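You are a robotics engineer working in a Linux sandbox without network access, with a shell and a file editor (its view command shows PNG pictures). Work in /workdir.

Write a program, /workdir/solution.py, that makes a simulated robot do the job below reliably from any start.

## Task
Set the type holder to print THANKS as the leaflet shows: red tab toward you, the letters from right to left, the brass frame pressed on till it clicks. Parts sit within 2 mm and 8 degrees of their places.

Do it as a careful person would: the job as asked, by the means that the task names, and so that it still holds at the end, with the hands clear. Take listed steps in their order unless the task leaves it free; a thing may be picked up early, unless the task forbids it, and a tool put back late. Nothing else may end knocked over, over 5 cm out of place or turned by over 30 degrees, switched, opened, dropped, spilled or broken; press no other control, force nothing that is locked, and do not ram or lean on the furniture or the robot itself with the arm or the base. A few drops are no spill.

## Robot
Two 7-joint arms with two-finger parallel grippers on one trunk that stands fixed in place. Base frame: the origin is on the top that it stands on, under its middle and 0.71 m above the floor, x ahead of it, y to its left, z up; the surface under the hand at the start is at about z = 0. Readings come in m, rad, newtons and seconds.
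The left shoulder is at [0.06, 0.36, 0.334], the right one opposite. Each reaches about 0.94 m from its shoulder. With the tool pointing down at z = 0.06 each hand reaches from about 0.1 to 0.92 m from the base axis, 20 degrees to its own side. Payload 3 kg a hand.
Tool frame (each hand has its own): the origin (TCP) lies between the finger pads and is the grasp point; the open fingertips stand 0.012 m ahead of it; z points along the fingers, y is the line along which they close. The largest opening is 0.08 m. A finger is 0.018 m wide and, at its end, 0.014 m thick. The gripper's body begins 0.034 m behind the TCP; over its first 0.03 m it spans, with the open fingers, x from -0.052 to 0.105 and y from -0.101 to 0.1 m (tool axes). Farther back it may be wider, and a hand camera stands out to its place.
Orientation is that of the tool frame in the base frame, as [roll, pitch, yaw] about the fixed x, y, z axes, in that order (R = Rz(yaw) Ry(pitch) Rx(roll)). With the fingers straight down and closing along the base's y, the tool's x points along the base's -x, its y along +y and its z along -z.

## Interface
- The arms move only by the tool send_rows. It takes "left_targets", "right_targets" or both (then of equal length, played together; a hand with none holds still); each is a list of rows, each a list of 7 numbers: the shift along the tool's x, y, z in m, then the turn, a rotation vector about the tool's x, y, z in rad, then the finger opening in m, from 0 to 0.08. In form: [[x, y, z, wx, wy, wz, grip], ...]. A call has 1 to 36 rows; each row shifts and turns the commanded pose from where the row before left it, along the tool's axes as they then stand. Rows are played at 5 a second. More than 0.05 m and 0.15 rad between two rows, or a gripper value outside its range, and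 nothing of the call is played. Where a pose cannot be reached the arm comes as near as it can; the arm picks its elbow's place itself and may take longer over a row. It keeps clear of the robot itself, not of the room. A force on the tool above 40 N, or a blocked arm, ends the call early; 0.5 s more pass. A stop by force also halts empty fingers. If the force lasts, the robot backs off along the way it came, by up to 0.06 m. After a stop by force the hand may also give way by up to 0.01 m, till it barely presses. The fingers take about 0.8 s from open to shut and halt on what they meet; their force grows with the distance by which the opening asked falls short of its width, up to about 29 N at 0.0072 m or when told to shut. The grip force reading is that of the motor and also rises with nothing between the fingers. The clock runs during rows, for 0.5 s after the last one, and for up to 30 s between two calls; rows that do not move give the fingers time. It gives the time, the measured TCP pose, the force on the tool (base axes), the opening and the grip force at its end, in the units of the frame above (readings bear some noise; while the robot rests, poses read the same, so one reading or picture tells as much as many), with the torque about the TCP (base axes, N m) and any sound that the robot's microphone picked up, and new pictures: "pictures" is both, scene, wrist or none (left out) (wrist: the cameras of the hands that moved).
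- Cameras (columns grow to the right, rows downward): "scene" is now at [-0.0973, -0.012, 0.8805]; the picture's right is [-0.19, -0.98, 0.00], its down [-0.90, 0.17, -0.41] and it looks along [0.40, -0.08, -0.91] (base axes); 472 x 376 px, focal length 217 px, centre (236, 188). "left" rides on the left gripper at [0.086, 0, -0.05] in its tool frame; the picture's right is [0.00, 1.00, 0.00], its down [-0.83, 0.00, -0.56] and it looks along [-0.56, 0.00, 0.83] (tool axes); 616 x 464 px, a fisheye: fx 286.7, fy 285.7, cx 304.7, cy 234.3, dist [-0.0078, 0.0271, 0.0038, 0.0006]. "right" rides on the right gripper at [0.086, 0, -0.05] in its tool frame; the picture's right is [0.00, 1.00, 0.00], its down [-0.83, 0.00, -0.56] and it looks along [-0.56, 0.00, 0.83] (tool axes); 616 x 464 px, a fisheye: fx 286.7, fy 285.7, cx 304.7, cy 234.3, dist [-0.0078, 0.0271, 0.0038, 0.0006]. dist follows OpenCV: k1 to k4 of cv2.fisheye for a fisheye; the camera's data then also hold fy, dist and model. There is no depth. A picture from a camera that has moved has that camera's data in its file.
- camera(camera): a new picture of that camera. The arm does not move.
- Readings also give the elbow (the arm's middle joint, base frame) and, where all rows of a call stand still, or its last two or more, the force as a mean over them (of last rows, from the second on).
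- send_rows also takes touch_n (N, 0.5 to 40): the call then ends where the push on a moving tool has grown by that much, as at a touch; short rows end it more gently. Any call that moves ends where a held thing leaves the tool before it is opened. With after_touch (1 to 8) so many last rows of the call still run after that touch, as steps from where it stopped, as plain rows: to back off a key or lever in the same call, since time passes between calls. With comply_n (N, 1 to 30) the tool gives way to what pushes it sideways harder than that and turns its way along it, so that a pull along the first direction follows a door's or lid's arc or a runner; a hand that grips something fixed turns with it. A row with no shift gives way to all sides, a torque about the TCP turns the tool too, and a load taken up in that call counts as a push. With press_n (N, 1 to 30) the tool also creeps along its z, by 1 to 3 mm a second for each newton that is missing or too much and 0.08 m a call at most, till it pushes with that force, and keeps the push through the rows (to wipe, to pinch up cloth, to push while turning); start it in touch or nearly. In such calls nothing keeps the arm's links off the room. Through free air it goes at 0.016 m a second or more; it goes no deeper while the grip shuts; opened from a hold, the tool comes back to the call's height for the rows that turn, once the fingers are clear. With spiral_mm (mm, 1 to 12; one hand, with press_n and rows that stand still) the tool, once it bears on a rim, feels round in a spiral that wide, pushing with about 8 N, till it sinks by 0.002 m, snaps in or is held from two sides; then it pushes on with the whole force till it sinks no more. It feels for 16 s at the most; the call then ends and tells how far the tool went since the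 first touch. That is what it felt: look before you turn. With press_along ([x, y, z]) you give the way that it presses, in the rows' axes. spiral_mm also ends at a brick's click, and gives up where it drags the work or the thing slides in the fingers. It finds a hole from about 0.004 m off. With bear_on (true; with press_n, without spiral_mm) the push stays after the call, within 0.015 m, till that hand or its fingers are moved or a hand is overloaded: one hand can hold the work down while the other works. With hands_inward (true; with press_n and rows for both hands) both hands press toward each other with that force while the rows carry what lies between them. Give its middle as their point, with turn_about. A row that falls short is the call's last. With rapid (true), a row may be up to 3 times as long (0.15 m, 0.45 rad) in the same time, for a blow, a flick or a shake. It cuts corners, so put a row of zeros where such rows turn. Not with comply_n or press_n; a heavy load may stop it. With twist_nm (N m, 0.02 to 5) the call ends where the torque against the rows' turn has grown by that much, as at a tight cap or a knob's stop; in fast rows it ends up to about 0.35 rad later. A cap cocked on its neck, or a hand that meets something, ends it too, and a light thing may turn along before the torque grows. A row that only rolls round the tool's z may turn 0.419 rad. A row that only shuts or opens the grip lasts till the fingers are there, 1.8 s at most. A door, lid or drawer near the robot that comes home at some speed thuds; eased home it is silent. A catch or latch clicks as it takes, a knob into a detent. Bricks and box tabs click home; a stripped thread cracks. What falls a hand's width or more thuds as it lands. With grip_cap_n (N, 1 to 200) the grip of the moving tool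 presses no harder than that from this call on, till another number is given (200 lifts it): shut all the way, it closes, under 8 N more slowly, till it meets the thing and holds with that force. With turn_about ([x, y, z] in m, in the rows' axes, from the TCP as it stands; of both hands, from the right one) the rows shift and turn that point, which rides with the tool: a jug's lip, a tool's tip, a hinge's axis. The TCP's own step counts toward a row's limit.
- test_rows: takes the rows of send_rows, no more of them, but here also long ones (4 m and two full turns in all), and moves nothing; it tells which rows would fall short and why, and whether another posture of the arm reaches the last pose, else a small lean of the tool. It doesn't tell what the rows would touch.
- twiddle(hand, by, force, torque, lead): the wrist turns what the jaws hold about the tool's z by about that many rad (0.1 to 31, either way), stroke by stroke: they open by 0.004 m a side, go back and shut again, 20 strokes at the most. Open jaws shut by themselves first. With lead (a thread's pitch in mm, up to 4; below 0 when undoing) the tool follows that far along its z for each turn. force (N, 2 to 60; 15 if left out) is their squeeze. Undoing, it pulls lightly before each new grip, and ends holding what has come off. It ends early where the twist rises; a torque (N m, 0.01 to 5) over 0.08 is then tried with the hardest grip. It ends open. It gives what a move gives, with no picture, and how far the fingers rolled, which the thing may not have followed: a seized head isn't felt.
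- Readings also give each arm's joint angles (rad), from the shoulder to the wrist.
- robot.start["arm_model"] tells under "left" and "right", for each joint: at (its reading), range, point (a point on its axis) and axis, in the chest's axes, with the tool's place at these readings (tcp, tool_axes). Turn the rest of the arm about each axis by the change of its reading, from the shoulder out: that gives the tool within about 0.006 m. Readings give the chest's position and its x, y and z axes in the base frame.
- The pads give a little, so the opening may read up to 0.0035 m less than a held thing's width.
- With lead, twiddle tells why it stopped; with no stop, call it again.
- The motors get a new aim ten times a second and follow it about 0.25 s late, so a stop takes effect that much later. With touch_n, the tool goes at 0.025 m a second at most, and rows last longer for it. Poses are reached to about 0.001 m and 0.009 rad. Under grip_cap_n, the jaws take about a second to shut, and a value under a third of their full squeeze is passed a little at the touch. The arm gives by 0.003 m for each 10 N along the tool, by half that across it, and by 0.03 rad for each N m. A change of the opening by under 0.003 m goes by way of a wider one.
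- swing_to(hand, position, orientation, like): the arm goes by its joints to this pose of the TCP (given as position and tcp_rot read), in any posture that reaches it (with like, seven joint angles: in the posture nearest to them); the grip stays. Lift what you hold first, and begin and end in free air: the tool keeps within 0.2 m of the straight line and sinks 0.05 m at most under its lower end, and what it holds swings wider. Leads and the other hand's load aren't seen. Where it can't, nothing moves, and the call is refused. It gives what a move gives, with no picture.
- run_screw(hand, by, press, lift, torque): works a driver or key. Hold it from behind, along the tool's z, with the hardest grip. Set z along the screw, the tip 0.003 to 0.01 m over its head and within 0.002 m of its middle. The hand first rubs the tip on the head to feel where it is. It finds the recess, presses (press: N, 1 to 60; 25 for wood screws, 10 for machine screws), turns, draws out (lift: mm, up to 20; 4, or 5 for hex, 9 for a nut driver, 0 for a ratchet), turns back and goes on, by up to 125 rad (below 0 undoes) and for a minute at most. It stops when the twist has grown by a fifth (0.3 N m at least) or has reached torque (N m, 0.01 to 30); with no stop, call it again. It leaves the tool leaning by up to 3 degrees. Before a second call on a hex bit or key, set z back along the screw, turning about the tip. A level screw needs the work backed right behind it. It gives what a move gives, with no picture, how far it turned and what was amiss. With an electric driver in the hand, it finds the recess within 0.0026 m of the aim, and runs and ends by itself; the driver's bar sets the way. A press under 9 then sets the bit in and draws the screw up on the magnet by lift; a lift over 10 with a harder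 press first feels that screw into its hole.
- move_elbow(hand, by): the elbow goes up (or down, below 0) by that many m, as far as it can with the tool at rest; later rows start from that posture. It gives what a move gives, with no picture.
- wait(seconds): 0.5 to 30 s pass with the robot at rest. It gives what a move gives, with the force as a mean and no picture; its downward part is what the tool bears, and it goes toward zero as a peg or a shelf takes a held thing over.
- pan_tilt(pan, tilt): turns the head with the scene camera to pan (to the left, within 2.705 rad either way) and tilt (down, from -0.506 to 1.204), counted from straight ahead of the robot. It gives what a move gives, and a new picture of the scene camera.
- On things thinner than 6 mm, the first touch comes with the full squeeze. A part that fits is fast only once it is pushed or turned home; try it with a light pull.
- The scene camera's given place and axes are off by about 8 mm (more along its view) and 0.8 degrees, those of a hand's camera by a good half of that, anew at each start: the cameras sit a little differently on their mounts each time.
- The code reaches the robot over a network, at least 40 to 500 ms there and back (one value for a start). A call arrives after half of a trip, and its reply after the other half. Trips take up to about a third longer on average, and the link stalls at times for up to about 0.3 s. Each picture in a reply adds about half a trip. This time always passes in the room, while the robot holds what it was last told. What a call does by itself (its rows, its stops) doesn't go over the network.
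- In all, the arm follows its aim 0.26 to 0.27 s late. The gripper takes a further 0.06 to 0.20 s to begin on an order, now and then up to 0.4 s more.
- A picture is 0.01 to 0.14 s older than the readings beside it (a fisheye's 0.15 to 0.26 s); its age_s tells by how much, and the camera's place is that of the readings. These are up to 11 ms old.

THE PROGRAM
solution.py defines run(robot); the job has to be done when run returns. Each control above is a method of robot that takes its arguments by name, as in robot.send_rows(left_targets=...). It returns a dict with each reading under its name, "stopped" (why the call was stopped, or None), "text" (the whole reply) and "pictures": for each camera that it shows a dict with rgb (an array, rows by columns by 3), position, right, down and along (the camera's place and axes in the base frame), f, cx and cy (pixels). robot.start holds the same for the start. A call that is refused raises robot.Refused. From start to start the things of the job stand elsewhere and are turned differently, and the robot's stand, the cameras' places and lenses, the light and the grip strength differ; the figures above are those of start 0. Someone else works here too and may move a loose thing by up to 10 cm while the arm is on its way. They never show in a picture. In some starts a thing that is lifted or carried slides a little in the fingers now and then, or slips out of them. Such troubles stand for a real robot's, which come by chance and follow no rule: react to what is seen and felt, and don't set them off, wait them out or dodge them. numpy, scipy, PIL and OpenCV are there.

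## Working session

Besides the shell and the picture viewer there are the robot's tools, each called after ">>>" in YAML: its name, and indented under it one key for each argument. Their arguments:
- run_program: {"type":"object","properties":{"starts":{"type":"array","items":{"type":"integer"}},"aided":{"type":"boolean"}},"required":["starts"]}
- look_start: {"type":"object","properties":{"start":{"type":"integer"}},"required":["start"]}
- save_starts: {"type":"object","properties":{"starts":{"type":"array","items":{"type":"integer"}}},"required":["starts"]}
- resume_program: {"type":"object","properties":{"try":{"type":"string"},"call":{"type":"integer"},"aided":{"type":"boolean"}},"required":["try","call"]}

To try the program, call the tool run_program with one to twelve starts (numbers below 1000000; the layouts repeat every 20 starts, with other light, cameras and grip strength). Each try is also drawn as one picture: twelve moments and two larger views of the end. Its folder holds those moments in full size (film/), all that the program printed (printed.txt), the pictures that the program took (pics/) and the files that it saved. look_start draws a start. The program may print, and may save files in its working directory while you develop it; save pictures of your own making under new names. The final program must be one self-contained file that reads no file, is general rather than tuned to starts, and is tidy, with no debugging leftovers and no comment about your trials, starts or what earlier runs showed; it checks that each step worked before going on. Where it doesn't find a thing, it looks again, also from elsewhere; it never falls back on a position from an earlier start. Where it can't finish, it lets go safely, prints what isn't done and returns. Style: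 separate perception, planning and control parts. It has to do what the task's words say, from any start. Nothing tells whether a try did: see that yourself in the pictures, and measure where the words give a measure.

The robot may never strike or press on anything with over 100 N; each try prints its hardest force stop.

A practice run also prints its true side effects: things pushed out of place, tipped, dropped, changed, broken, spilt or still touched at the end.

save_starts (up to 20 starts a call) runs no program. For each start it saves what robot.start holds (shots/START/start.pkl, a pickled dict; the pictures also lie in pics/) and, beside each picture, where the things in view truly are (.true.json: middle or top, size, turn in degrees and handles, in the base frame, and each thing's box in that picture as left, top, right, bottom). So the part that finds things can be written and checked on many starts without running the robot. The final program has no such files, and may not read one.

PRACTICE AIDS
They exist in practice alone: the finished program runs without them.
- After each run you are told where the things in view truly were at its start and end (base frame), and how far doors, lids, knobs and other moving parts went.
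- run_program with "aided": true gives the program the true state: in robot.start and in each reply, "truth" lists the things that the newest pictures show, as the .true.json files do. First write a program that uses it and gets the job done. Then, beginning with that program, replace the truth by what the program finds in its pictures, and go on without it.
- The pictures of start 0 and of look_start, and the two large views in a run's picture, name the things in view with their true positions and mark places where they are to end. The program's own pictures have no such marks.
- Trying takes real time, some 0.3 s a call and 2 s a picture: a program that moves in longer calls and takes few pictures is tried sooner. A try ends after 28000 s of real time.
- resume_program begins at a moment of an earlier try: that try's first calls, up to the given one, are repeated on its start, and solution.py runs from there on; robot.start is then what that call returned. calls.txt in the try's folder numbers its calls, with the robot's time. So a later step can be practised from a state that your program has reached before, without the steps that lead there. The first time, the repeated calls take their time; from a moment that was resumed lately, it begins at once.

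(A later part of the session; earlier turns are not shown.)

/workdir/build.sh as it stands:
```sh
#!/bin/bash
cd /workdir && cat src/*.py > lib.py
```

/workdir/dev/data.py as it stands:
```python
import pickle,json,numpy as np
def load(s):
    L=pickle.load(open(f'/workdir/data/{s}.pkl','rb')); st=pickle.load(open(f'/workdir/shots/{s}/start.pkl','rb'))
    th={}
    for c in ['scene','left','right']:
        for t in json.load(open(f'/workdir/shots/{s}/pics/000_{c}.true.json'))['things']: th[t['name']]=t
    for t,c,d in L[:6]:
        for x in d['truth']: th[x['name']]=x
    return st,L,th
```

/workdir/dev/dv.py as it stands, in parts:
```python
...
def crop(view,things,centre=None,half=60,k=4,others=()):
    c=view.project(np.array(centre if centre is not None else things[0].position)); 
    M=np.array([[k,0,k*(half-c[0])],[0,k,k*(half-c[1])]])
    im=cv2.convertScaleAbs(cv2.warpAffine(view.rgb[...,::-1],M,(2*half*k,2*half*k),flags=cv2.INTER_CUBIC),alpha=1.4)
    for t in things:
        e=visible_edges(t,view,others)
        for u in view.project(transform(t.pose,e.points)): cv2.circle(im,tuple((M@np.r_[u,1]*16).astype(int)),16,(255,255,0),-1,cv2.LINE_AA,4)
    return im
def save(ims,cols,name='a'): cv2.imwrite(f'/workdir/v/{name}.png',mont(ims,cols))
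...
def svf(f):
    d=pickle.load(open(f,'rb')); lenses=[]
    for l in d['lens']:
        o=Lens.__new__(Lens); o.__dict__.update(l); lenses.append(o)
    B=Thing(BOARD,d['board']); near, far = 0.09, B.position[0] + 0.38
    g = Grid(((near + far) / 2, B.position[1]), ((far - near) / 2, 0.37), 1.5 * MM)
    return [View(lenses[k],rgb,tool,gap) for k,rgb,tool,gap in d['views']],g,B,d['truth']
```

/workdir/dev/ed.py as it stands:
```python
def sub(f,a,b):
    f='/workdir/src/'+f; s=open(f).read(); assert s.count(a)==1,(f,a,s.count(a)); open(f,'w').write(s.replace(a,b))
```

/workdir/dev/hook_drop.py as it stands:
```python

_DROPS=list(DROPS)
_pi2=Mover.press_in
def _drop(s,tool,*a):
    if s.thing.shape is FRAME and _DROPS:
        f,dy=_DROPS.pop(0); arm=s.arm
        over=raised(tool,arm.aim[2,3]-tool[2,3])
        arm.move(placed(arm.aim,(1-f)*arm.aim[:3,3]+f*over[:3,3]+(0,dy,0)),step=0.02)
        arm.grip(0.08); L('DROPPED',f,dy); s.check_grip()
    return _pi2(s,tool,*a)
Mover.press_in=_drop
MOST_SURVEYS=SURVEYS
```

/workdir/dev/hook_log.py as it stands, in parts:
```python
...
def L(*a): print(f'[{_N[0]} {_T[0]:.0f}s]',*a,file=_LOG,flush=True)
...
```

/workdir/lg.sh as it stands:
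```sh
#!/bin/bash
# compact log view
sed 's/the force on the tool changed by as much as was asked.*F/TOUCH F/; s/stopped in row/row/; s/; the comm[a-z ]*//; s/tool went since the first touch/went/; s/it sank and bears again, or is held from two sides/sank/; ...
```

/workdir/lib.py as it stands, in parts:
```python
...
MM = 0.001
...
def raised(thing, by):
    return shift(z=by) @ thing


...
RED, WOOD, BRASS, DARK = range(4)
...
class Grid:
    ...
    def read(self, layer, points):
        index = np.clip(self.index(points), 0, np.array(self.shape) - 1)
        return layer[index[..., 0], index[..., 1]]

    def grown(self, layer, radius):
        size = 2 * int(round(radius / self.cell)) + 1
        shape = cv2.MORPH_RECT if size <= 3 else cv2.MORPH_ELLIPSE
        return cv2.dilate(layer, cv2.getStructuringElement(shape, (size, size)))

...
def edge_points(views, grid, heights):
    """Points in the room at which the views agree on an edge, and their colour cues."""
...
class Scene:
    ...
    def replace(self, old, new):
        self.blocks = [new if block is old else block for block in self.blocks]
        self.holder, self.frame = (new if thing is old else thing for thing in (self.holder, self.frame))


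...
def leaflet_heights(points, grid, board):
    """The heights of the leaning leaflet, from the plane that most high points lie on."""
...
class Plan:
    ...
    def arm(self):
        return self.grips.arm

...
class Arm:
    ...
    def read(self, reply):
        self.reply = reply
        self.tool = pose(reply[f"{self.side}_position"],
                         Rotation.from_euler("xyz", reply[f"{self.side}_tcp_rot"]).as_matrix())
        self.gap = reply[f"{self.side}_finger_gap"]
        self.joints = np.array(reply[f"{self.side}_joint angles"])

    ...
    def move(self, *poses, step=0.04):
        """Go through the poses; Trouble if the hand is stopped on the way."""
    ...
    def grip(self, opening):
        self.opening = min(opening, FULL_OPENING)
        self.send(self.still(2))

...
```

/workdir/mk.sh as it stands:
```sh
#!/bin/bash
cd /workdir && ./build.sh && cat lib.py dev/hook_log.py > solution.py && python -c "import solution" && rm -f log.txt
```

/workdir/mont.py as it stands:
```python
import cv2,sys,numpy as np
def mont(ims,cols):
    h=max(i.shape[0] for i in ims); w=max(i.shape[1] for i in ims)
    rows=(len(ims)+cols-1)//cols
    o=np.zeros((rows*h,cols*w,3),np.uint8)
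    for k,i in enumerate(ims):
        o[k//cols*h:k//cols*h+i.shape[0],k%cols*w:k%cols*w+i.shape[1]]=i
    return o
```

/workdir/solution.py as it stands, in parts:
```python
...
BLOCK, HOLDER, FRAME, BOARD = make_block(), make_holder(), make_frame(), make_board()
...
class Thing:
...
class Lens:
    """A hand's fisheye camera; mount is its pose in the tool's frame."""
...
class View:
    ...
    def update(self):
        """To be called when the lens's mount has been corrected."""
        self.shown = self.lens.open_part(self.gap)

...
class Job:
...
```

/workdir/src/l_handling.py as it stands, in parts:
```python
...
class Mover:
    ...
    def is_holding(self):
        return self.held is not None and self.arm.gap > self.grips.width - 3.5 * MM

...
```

>>> resume_program:
  try: "026_start59"
  call: 200
  aided: true

```text
start 59: the program ran to its end; ended at 568 s after 81 calls; force stops 0; side effects: none; picture: runs/029_start59/film.png
truly, at the start (base frame, m): type holder middle [0.287, 0.001, 0.023], turned -88.0 degrees; letter t block middle [0.273, -0.129, 0.026], turned 149.0 degrees; letter h block middle [0.518, -0.113, 0.014], turned 45.0 degrees; letter a block middle [0.402, -0.14, 0.014], turned -100.0 degrees; letter n block middle [0.27, 0.119, 0.026], turned -147.0 degrees; letter k block middle [0.522, 0.0, 0.014], turned -131.0 degrees; letter s block middle [0.408, 0.117, 0.026], turned -27.0 degrees; brass frame middle [0.216, -0.001, 0.02], turned -88.0 degrees; flask lid middle [0.767, -0.138, 0.147], turned -90.0 degrees; vacuum flask middle [0.767, -0.138, 0.073], turned -90.0 degrees; stamp leaflet middle [0.667, 0.132, 0.133], turned -92.0 degrees; remote control middle [0.729, -0.192, 0.007], turned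 -99.0 degrees; frosted glass bowl middle [0.743, -0.32, 0.021], turned -90.0 degrees; phone stand middle [0.452, -0.223, 0.037], turned -114.0 degrees; olive gel pen cap middle [0.45, 0.164, 0.004], turned 81.0 degrees; plain twin-tip pen cap middle [0.372, 0.262, 0.004], turned -142.0 degrees
truly, at the end (base frame, m): type holder middle [0.286, -0.001, 0.023], turned -90.0 degrees; letter t block middle [0.292, -0.059, 0.036], turned -90.0 degrees; letter h block middle [0.291, -0.036, 0.036], turned 90.0 degrees; letter a block middle [0.292, -0.013, 0.036], turned -90.0 degrees; letter n block middle [0.291, 0.011, 0.036], turned 90.0 degrees; letter k block middle [0.291, 0.034, 0.036], turned -89.0 degrees; letter s block middle [0.291, 0.058, 0.036], turned -89.0 degrees; brass frame middle [0.216, -0.002, 0.02], turned -89.0 degrees; pen holder middle [0.477, 0.576, 0.051], turned -83.0 degrees; grey rollerball pen middle [0.334, 0.565, 0.005], turned -92.0 degrees; wooden pen tray middle [0.285, -0.55, 0.012], turned 0.0 degrees; olive gel pen middle [0.333, 0.529, 0.004], turned -94.0 degrees; thick black marker middle [0.332, 0.503, 0.008], turned -97.0 degrees; aqua click pen middle [0.4, 0.506, 0.005], turned -104.0 degrees; black brush pen middle [0.373, 0.484, 0.005], turned -98.0 degrees; long double marker cap middle [0.302, 0.483, 0.006], turned 81.0 degrees
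truly, parts that move: right table drawer slides from 0 (shut) to 280 (open) mm: 0 at the start, 0 to 0 on the way, 0 at the end
Looking again: the board is not to be seen
Looking again: there is no way to take the block
Not done: letters not set: T A N K S; the frame is not on.
```

```bash
cd /workdir && ./lg.sh 029_start59 260; cat runs/029_start59/printed.txt; ls runs/029_start59
```

```text
[52 510s] TROUBLE the board is not to be seen
[81 568s] SCENE filled {1} holder [290.8,-0.9,33.9] -89.6 frame [215.9,-2.1,20.4] E@373,32,18t1 L@437,-26,19t2 N@291,11,30t3 A@292,-12,30t1 S@291,57,30t2 T@293,-59,30t4
[81 568s] TROUBLE there is no way to take the block
[81 568s] END real 144 s
Looking again: the board is not to be seen
Looking again: there is no way to take the block
Not done: letters not set: T A N K S; the frame is not on.
calls.txt
film
film.png
log.txt
pics
printed.txt
solution.py
sv.pkl
```

```bash
cd /workdir && python - <<'EOF'
import pickle,numpy as np
d=pickle.load(open('runs/026_start59/sv.pkl','rb'))
def lit(v): return 'np.array(%r)'%v.tolist() if isinstance(v,np.ndarray) else repr(v if not isinstance(v,np.bool_) else bool(v))
open('dev/cal59.py','w').write('\n_LENS=['+','.join('dict('+','.join(f'{k}={lit(v)}' for k,v in l.items())+')' for l in d['lens'])+']\n_BOARD='+lit(d['board'])+'''
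_ji=Job.__init__
def _jinit(s,robot):
    _ji(s,robot); s.surveyor.board=Thing(BOARD,_BOARD)
    for a,l in zip(s.arms,_LENS):
        a.lens=Lens.__new__(Lens); a.lens.__dict__.update(l)
Job.__init__=_jinit
''')
EOF
cat > mkdrop.sh <<'EOF'
#!/bin/bash
cd /workdir && ./mk.sh && (echo "DROPS=$1; SURVEYS=$2"; cat dev/hook_drop.py dev/cal59.py) >> solution.py && python -c "import solution" && rm -f log.txt
EOF
./mkdrop.sh "[(0.35,0)]" 2; tail -c 600 solution.py
```

```text
8669564675865, -0.05479252500025995], [0.0, 0.0, 0.0, 1.0]]),calibrated=True)]
_BOARD=np.array([[-0.026709568310814266, -0.9996431683264044, -0.0003673948792077328, 0.32706428543927324], [0.9996430133702763, -0.026709315365257162, -0.0006769731994128604, 0.001937162205986489], [0.0006669187682407948, -0.0003853453860623349, 0.9999997033641013, 0.011797914559992843], [0.0, 0.0, 0.0, 1.0]])
_ji=Job.__init__
def _jinit(s,robot):
    _ji(s,robot); s.surveyor.board=Thing(BOARD,_BOARD)
    for a,l in zip(s.arms,_LENS):
        a.lens=Lens.__new__(Lens); a.lens.__dict__.update(l)
Job.__init__=_jinit
```

>>> resume_program:
  try: "026_start59"
  call: 200
  aided: true

```text
start 59: the program ran to its end; ended at 572 s after 75 calls; force stops 1, the hardest at 47 N; side effects: none; picture: runs/030_start59/film.png
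truly, at the start (base frame, m): type holder middle [0.287, 0.001, 0.023], turned -88.0 degrees; letter t block middle [0.273, -0.129, 0.026], turned 149.0 degrees; letter h block middle [0.518, -0.113, 0.014], turned 45.0 degrees; letter a block middle [0.402, -0.14, 0.014], turned -100.0 degrees; letter n block middle [0.27, 0.119, 0.026], turned -147.0 degrees; letter k block middle [0.522, 0.0, 0.014], turned -131.0 degrees; letter s block middle [0.408, 0.117, 0.026], turned -27.0 degrees; brass frame middle [0.216, -0.001, 0.02], turned -88.0 degrees; flask lid middle [0.767, -0.138, 0.147], turned -90.0 degrees; vacuum flask middle [0.767, -0.138, 0.073], turned -90.0 degrees; stamp leaflet middle [0.667, 0.132, 0.133], turned -92.0 degrees; remote control middle [0.729, -0.192, 0.007], turned -99.0 degrees; frosted glass bowl middle [0.743, -0.32, 0.021], turned -90.0 degrees; phone stand middle [0.452, -0.223, 0.037], turned -114.0 degrees; olive gel pen cap middle [0.45, 0.164, 0.004], turned 81.0 degrees; plain twin-tip pen cap middle [0.372, 0.262, 0.004], turned -142.0 degrees
truly, at the end (base frame, m): type holder middle [0.286, -0.001, 0.023], turned -90.0 degrees; letter t block middle [0.292, -0.059, 0.036], turned -90.0 degrees; letter h block middle [0.291, -0.036, 0.036], turned 90.0 degrees; letter a block middle [0.292, -0.013, 0.036], turned -90.0 degrees; letter n block middle [0.291, 0.011, 0.036], turned 90.0 degrees; letter k block middle [0.291, 0.034, 0.036], turned -89.0 degrees; letter s block middle [0.291, 0.058, 0.036], turned -89.0 degrees; brass frame middle [0.251, -0.002, 0.03], turned -88.0 degrees; pen holder middle [0.477, 0.576, 0.051], turned -83.0 degrees; wooden pen tray middle [0.285, -0.55, 0.012], turned 0.0 degrees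; grey rollerball pen middle [0.334, 0.565, 0.005], turned -92.0 degrees; olive gel pen middle [0.333, 0.529, 0.004], turned -94.0 degrees; thick black marker middle [0.332, 0.503, 0.008], turned -97.0 degrees; aqua click pen middle [0.4, 0.506, 0.005], turned -104.0 degrees; black brush pen middle [0.373, 0.484, 0.005], turned -98.0 degrees; long double marker cap middle [0.302, 0.483, 0.006], turned 81.0 degrees
truly, parts that move: right table drawer slides from 0 (shut) to 280 (open) mm: 0 at the start, 0 to 0 on the way, 0 at the end
Looking again: the frame is not held as it should be
Looking again: there is no way to take the holder
Not done: letters not set: T H A N K S; the frame is not on.
```

```bash
cd /workdir && ./lg.sh 030_start59 260; cd dev; export OMP_NUM_THREADS=1; python - <<'EOF'
from dv import *
V,g,B,T=svf('/workdir/runs/030_start59/sv2.pkl')
print(T['brass frame'])
c=np.array(T['brass frame']['centre'])
save([crop(v,[],c,half=90,k=2) for v in V[:8]],4)
EOF
```

```text
[28 472s] SCENE filled {0,1,2,3,4,5} holder [291.4,-1.2,34.0] -89.5 frame [215.7,-2.0,26.5] E@372,32,24t0 L@437,-26,24t0
[29 472s] PLAN frame None tilt0 right c2.5 w54/59 y92p-0>y91p0 SEAT
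[31 496s]   v1 again frame 0.89 [0.4,-0.5,0] [0,0,0] truth brass fr [0.3,0.4,-0.5] tilt 0
[39 506s]   v2 held 0.73 [0,-0.3,-0.4] [0.1,-0.2,0] gap 54.0 truth brass fr [-0.2,-0.1,0.4] tilt 0
[39 506s]   v3 again holder 0.72 [0.2,0.3,0] [0,0,0.1] truth type hol [5.7,-0.4,0] tilt 0
[41 509s] DROPPED 0.35 0
[41 509s] TROUBLE the frame is not held as it should be
[44 513s]   >> row 2 (right hand): the force on the tool passed its limit at 47 N (the readings are from after the stop); the com F [[1.1,1.1,4.3]]
[44 513s] TROUBLE the right hand did not get there (row 2 (right hand): the force on the tool passed its limit at 47 N (the readings are from after the stop))
[45 514s]   >> row 3 (right hand): TOUCH F [[-0.2,0.5,1.6]]
[75 572s] SCENE filled set() holder [613.3,242.0,34.0] -95.0 frame [248.1,-2.4,36.7] N@291,10,34t1 E@372,32,24t0 A@291,-12,35t5 L@437,-26,24t0 S@288,53,36t20
[75 572s] TROUBLE there is no way to take the holder
[75 572s] END real 130 s
{'name': 'brass frame', 'centre': [0.251, -0.002, 0.03], 'size': [0.166, 0.054, 0.015], 'yaw': -88.0, 'tilt': 25, 'foot_top_z': [0.012, 0.048]}
```

View /workdir/v/a.png

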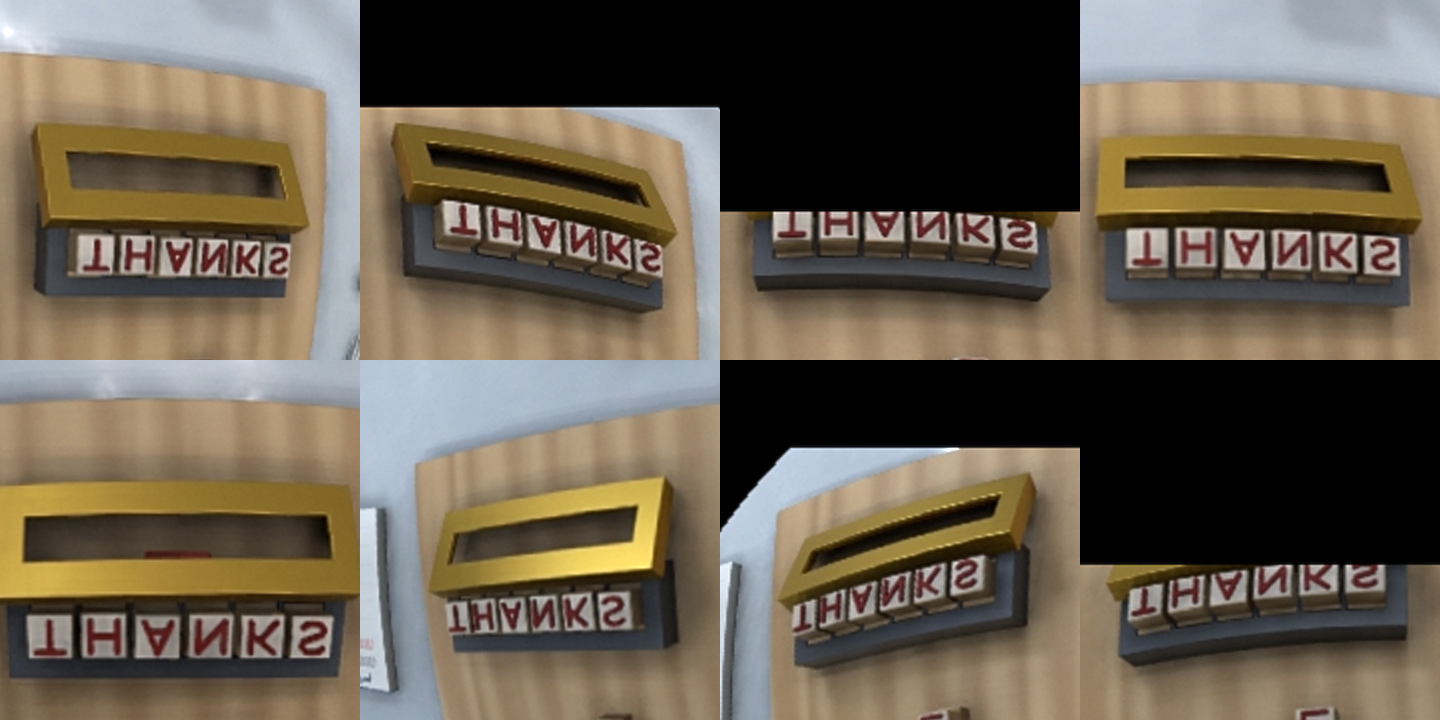

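```bash
cd /workdir && python - <<'EOF'
import sys; sys.path.insert(0,'dev')
from ed import sub
sub('l_handling.py','return self.held is not None and self.arm.gap > self.grips.width - 3.5 * MM','''return self.held is not None and -3.5 * MM < self.arm.gap - self.grips.width < 12 * MM''')
s=open('dev/hook_drop.py').read()
s=s.replace("arm.grip(0.08); L(","arm.grip(0.08); arm.move(raised(arm.aim,0.03)); arm.grip(0.045); L(")
open('dev/hook_drop.py','w').write(s)
EOF
./mkdrop.sh "[(0.62,0.004)]" 2
```

```text
(no output)
```

>>> resume_program:
  try: "026_start59"
  call: 200
  aided: true

```text
start 59: the program ran to its end; ended at 566 s after 73 calls; force stops 0; side effects: none; picture: runs/031_start59/film.png
truly, at the start (base frame, m): type holder middle [0.287, 0.001, 0.023], turned -88.0 degrees; letter t block middle [0.273, -0.129, 0.026], turned 149.0 degrees; letter h block middle [0.518, -0.113, 0.014], turned 45.0 degrees; letter a block middle [0.402, -0.14, 0.014], turned -100.0 degrees; letter n block middle [0.27, 0.119, 0.026], turned -147.0 degrees; letter k block middle [0.522, 0.0, 0.014], turned -131.0 degrees; letter s block middle [0.408, 0.117, 0.026], turned -27.0 degrees; brass frame middle [0.216, -0.001, 0.02], turned -88.0 degrees; flask lid middle [0.767, -0.138, 0.147], turned -90.0 degrees; vacuum flask middle [0.767, -0.138, 0.073], turned -90.0 degrees; stamp leaflet middle [0.667, 0.132, 0.133], turned -92.0 degrees; remote control middle [0.729, -0.192, 0.007], turned -99.0 degrees; frosted glass bowl middle [0.743, -0.32, 0.021], turned -90.0 degrees; phone stand middle [0.452, -0.223, 0.037], turned -114.0 degrees; olive gel pen cap middle [0.45, 0.164, 0.004], turned 81.0 degrees; plain twin-tip pen cap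 middle [0.372, 0.262, 0.004], turned -142.0 degrees
truly, at the end (base frame, m): type holder middle [0.286, -0.001, 0.023], turned -90.0 degrees; letter t block middle [0.292, -0.059, 0.036], turned -90.0 degrees; letter h block middle [0.292, -0.036, 0.036], turned 90.0 degrees; letter a block middle [0.292, -0.013, 0.036], turned -90.0 degrees; letter n block middle [0.292, 0.011, 0.036], turned 90.0 degrees; letter k block middle [0.292, 0.034, 0.036], turned -90.0 degrees; letter s block middle [0.291, 0.058, 0.036], turned -89.0 degrees; brass frame middle [0.26, 0.006, 0.037], turned -90.0 degrees; pen holder middle [0.477, 0.576, 0.051], turned -83.0 degrees; wooden pen tray middle [0.285, -0.55, 0.012], turned 0.0 degrees; grey rollerball pen middle [0.334, 0.565, 0.005], turned -92.0 degrees; olive gel pen middle [0.333, 0.529, 0.004], turned -94.0 degrees; thick black marker middle [0.332, 0.503, 0.008], turned -97.0 degrees; aqua click pen middle [0.4, 0.506, 0.005], turned -104.0 degrees; black brush pen middle [0.373, 0.484, 0.005], turned -98.0 degrees; long double marker cap middle [0.302, 0.483, 0.006], turned 81.0 degrees
truly, parts that move: right table drawer slides from 0 (shut) to 280 (open) mm: 0 at the start, 0 to 0 on the way, 0 at the end
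Looking again: the frame is not held as it should be
Looking again: there is no way to take the frame
Not done: letters not set: none; the frame is not on.
```

```bash
cd /workdir && ./mkdrop.sh "[(0.85,-0.003)]" 2
```

```text
(no output)
```

>>> resume_program:
  try: "026_start59"
  call: 200
  aided: true

```text
start 59: the program ran to its end; ended at 672 s after 105 calls; force stops 0; side effects: none; picture: runs/032_start59/film.png
truly, at the start (base frame, m): type holder middle [0.287, 0.001, 0.023], turned -88.0 degrees; letter t block middle [0.273, -0.129, 0.026], turned 149.0 degrees; letter h block middle [0.518, -0.113, 0.014], turned 45.0 degrees; letter a block middle [0.402, -0.14, 0.014], turned -100.0 degrees; letter n block middle [0.27, 0.119, 0.026], turned -147.0 degrees; letter k block middle [0.522, 0.0, 0.014], turned -131.0 degrees; letter s block middle [0.408, 0.117, 0.026], turned -27.0 degrees; brass frame middle [0.216, -0.001, 0.02], turned -88.0 degrees; flask lid middle [0.767, -0.138, 0.147], turned -90.0 degrees; vacuum flask middle [0.767, -0.138, 0.073], turned -90.0 degrees; stamp leaflet middle [0.667, 0.132, 0.133], turned -92.0 degrees; remote control middle [0.729, -0.192, 0.007], turned -99.0 degrees; frosted glass bowl middle [0.743, -0.32, 0.021], turned -90.0 degrees; phone stand middle [0.452, -0.223, 0.037], turned -114.0 degrees; olive gel pen cap middle [0.45, 0.164, 0.004], turned 81.0 degrees; plain twin-tip pen cap middle [0.372, 0.262, 0.004], turned -142.0 degrees
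truly, at the end (base frame, m): type holder middle [0.286, -0.001, 0.023], turned -90.0 degrees; letter t block middle [0.291, -0.06, 0.036], turned -88.0 degrees; letter h block middle [0.291, -0.036, 0.036], turned 90.0 degrees; letter a block middle [0.291, -0.013, 0.036], turned -90.0 degrees; letter n block middle [0.291, 0.011, 0.036], turned 90.0 degrees; letter k block middle [0.291, 0.034, 0.036], turned -89.0 degrees; letter s block middle [0.291, 0.057, 0.036], turned -90.0 degrees; brass frame middle [0.267, -0.007, 0.037], turned -83.0 degrees; pen holder middle [0.477, 0.576, 0.051], turned -83.0 degrees; grey rollerball pen middle [0.334, 0.565, 0.005], turned -92.0 degrees; wooden pen tray middle [0.285, -0.55, 0.012], turned 0.0 degrees; olive gel pen middle [0.333, 0.529, 0.004], turned -94.0 degrees; thick black marker middle [0.332, 0.503, 0.008], turned -97.0 degrees; aqua click pen middle [0.4, 0.506, 0.005], turned -104.0 degrees; black brush pen middle [0.373, 0.484, 0.005], turned -98.0 degrees; long double marker cap middle [0.302, 0.483, 0.006], turned 81.0 degrees
truly, parts that move: right table drawer slides from 0 (shut) to 280 (open) mm: 0 at the start, 0 to 0 on the way, 0 at the end
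Looking again: the frame is not held as it should be
Looking again: the block is not held as it should be
Not done: letters not set: T H A N; the frame is not on.
```

```bash
cd /workdir && ./lg.sh 031_start59 220 | tail -4;  ./lg.sh 032_start59 220 | tail -n +7; cd dev; export OMP_NUM_THREADS=1; python - <<'EOF'
from dv import *
ims=[]
for r in ('031','032'):
    V,g,B,T=svf(f'/workdir/runs/{r}_start59/sv2.pkl')
    print(T['brass frame'])
    c=np.array(T['brass frame']['centre'])
    ims+=[crop(V[i],[],c,half=90,k=2) for i in (0,3,4,5)]
save(ims,4)
EOF
```

```text
[43 506s] TROUBLE the frame is not held as it should be
[73 566s] SCENE filled {0,1,2,3,4,5} holder [291.0,-1.3,34.0] -89.5 frame [615.4,241.6,32.0] E@372,32,24t0 L@437,-26,24t0 None@262,-29,20t94
[73 566s] TROUBLE there is no way to take the frame
[73 566s] END real 139 s
[45 505s] TROUBLE the frame is not held as it should be
[75 566s] SCENE filled {4,5} holder [291.1,-1.1,34.0] -89.7 frame [601.1,24.1,26.5] E@372,32,24t0 L@437,-26,24t0 None@289,-37,43t102 None@264,39,25t93 None@291,-59,42t99
[78 604s]   v4 again block 0.40 [-1.1,-0.1,-0.5] [-1.0,-1.9,0.3] truth letter h [-4.8,0.3,6.2] tilt 0
[83 617s] TROUBLE the block is not where it was
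[83 617s]   v5 again block FAILED truth letter k [-28.5,4.3,-11.1] tilt 0
[88 633s] TROUBLE the block is not where it was
[88 633s]   v6 again block FAILED truth letter t [-3.2,0.2,6.0] tilt 0
[92 649s] PLAN block None tilt99 right c3.8 w28/43 y97p-2>y183p-15 lean0 rest103 at [389.1,-57.4] later 1.1
[94 654s]   v7 again block 0.35 [0.9,-0.3,-0.4] [0,1.1,-0.4] truth letter t [-2.7,-0.6,6.0] tilt 0
[101 663s] TROUBLE the block is not held as it should be
[105 672s] END real 211 s
{'name': 'brass frame', 'centre': [0.26, 0.006, 0.037], 'size': [0.166, 0.054, 0.015], 'yaw': -90.0, 'tilt': 45, 'foot_top_z': [0.012, 0.061]}
{'name': 'brass frame', 'centre': [0.268, -0.006, 0.037], 'size': [0.166, 0.054, 0.015], 'yaw': -83.0, 'tilt': 46, 'foot_top_z': [0.012, 0.061]}
```

View /workdir/v/a.png

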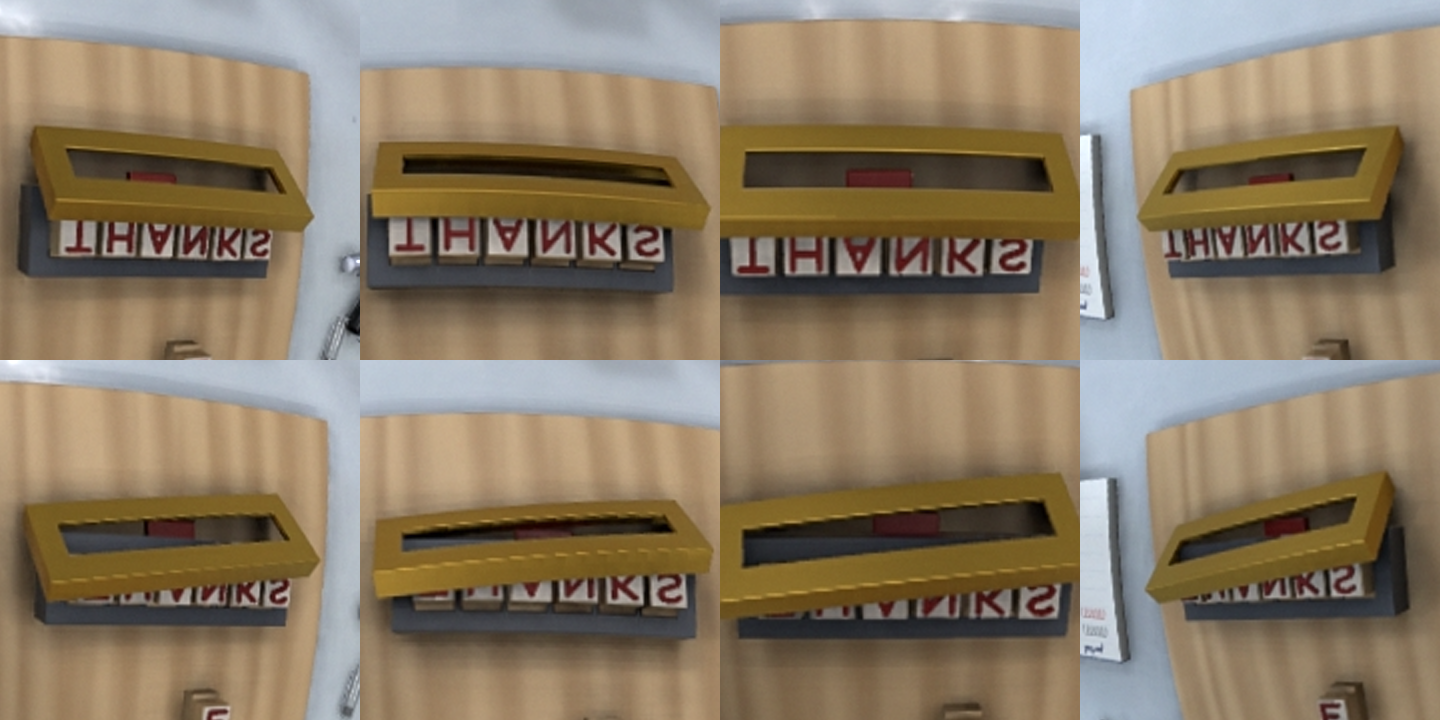

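```bash
cd /workdir/dev; export OMP_NUM_THREADS=1; cat > t20.py <<'EOF'
from dv import *
ims=[]
for f in ('026_start42/sv2','030_start59/sv2','031_start59/sv2','032_start59/sv2'):
    V,g,B,T=svf(f'/workdir/runs/{f}.pkl'); c=np.array(T['brass frame']['centre'])
    t0=time.time(); P,C=edge_points(V,g,np.r_[-6:54:2, 54:130:3]*MM); lf=leaflet_heights(P,g,B)
    pickle.dump((P,C,lf),open('/workdir/data/pts_'+f.replace('/','_')+'.pkl','wb'))
    m=(C[:,BRASS]>0.3)&(g.read(g.grown(lf,6*MM),P)==0); Q=P[m]
    print(f,time.time()-t0,len(Q),c,np.median(Q,0), (np.linalg.norm(Q-c,axis=1)<0.1).mean())
    im=np.zeros((400,800,3),'u1')
    for q in (Q-c)*2000:
        cv2.circle(im,(int(200+q[1]),int(200+q[0])),1,(0,255,255),-1); cv2.circle(im,(int(600+q[0]),int(200-q[2])),1,(0,255,255),-1)
    ims.append(im)
save(ims,2)
EOF
python t20.py
```

```text
026_start42/sv2 2.6981515884399414 1161 [0.362 0.056 0.035] [0.358 0.054 0.048] 0.9879414298018949
030_start59/sv2 2.6920785903930664 1737 [ 0.251 -0.002  0.03 ] [0.261 0.001 0.042] 0.9856073690270581
031_start59/sv2 2.6651408672332764 1233 [0.26  0.006 0.037] [0.252 0.013 0.034] 0.9910786699107867
032_start59/sv2 2.6854491233825684 1216 [ 0.268 -0.006  0.037] [0.265 0.001 0.048] 0.9876644736842105
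```

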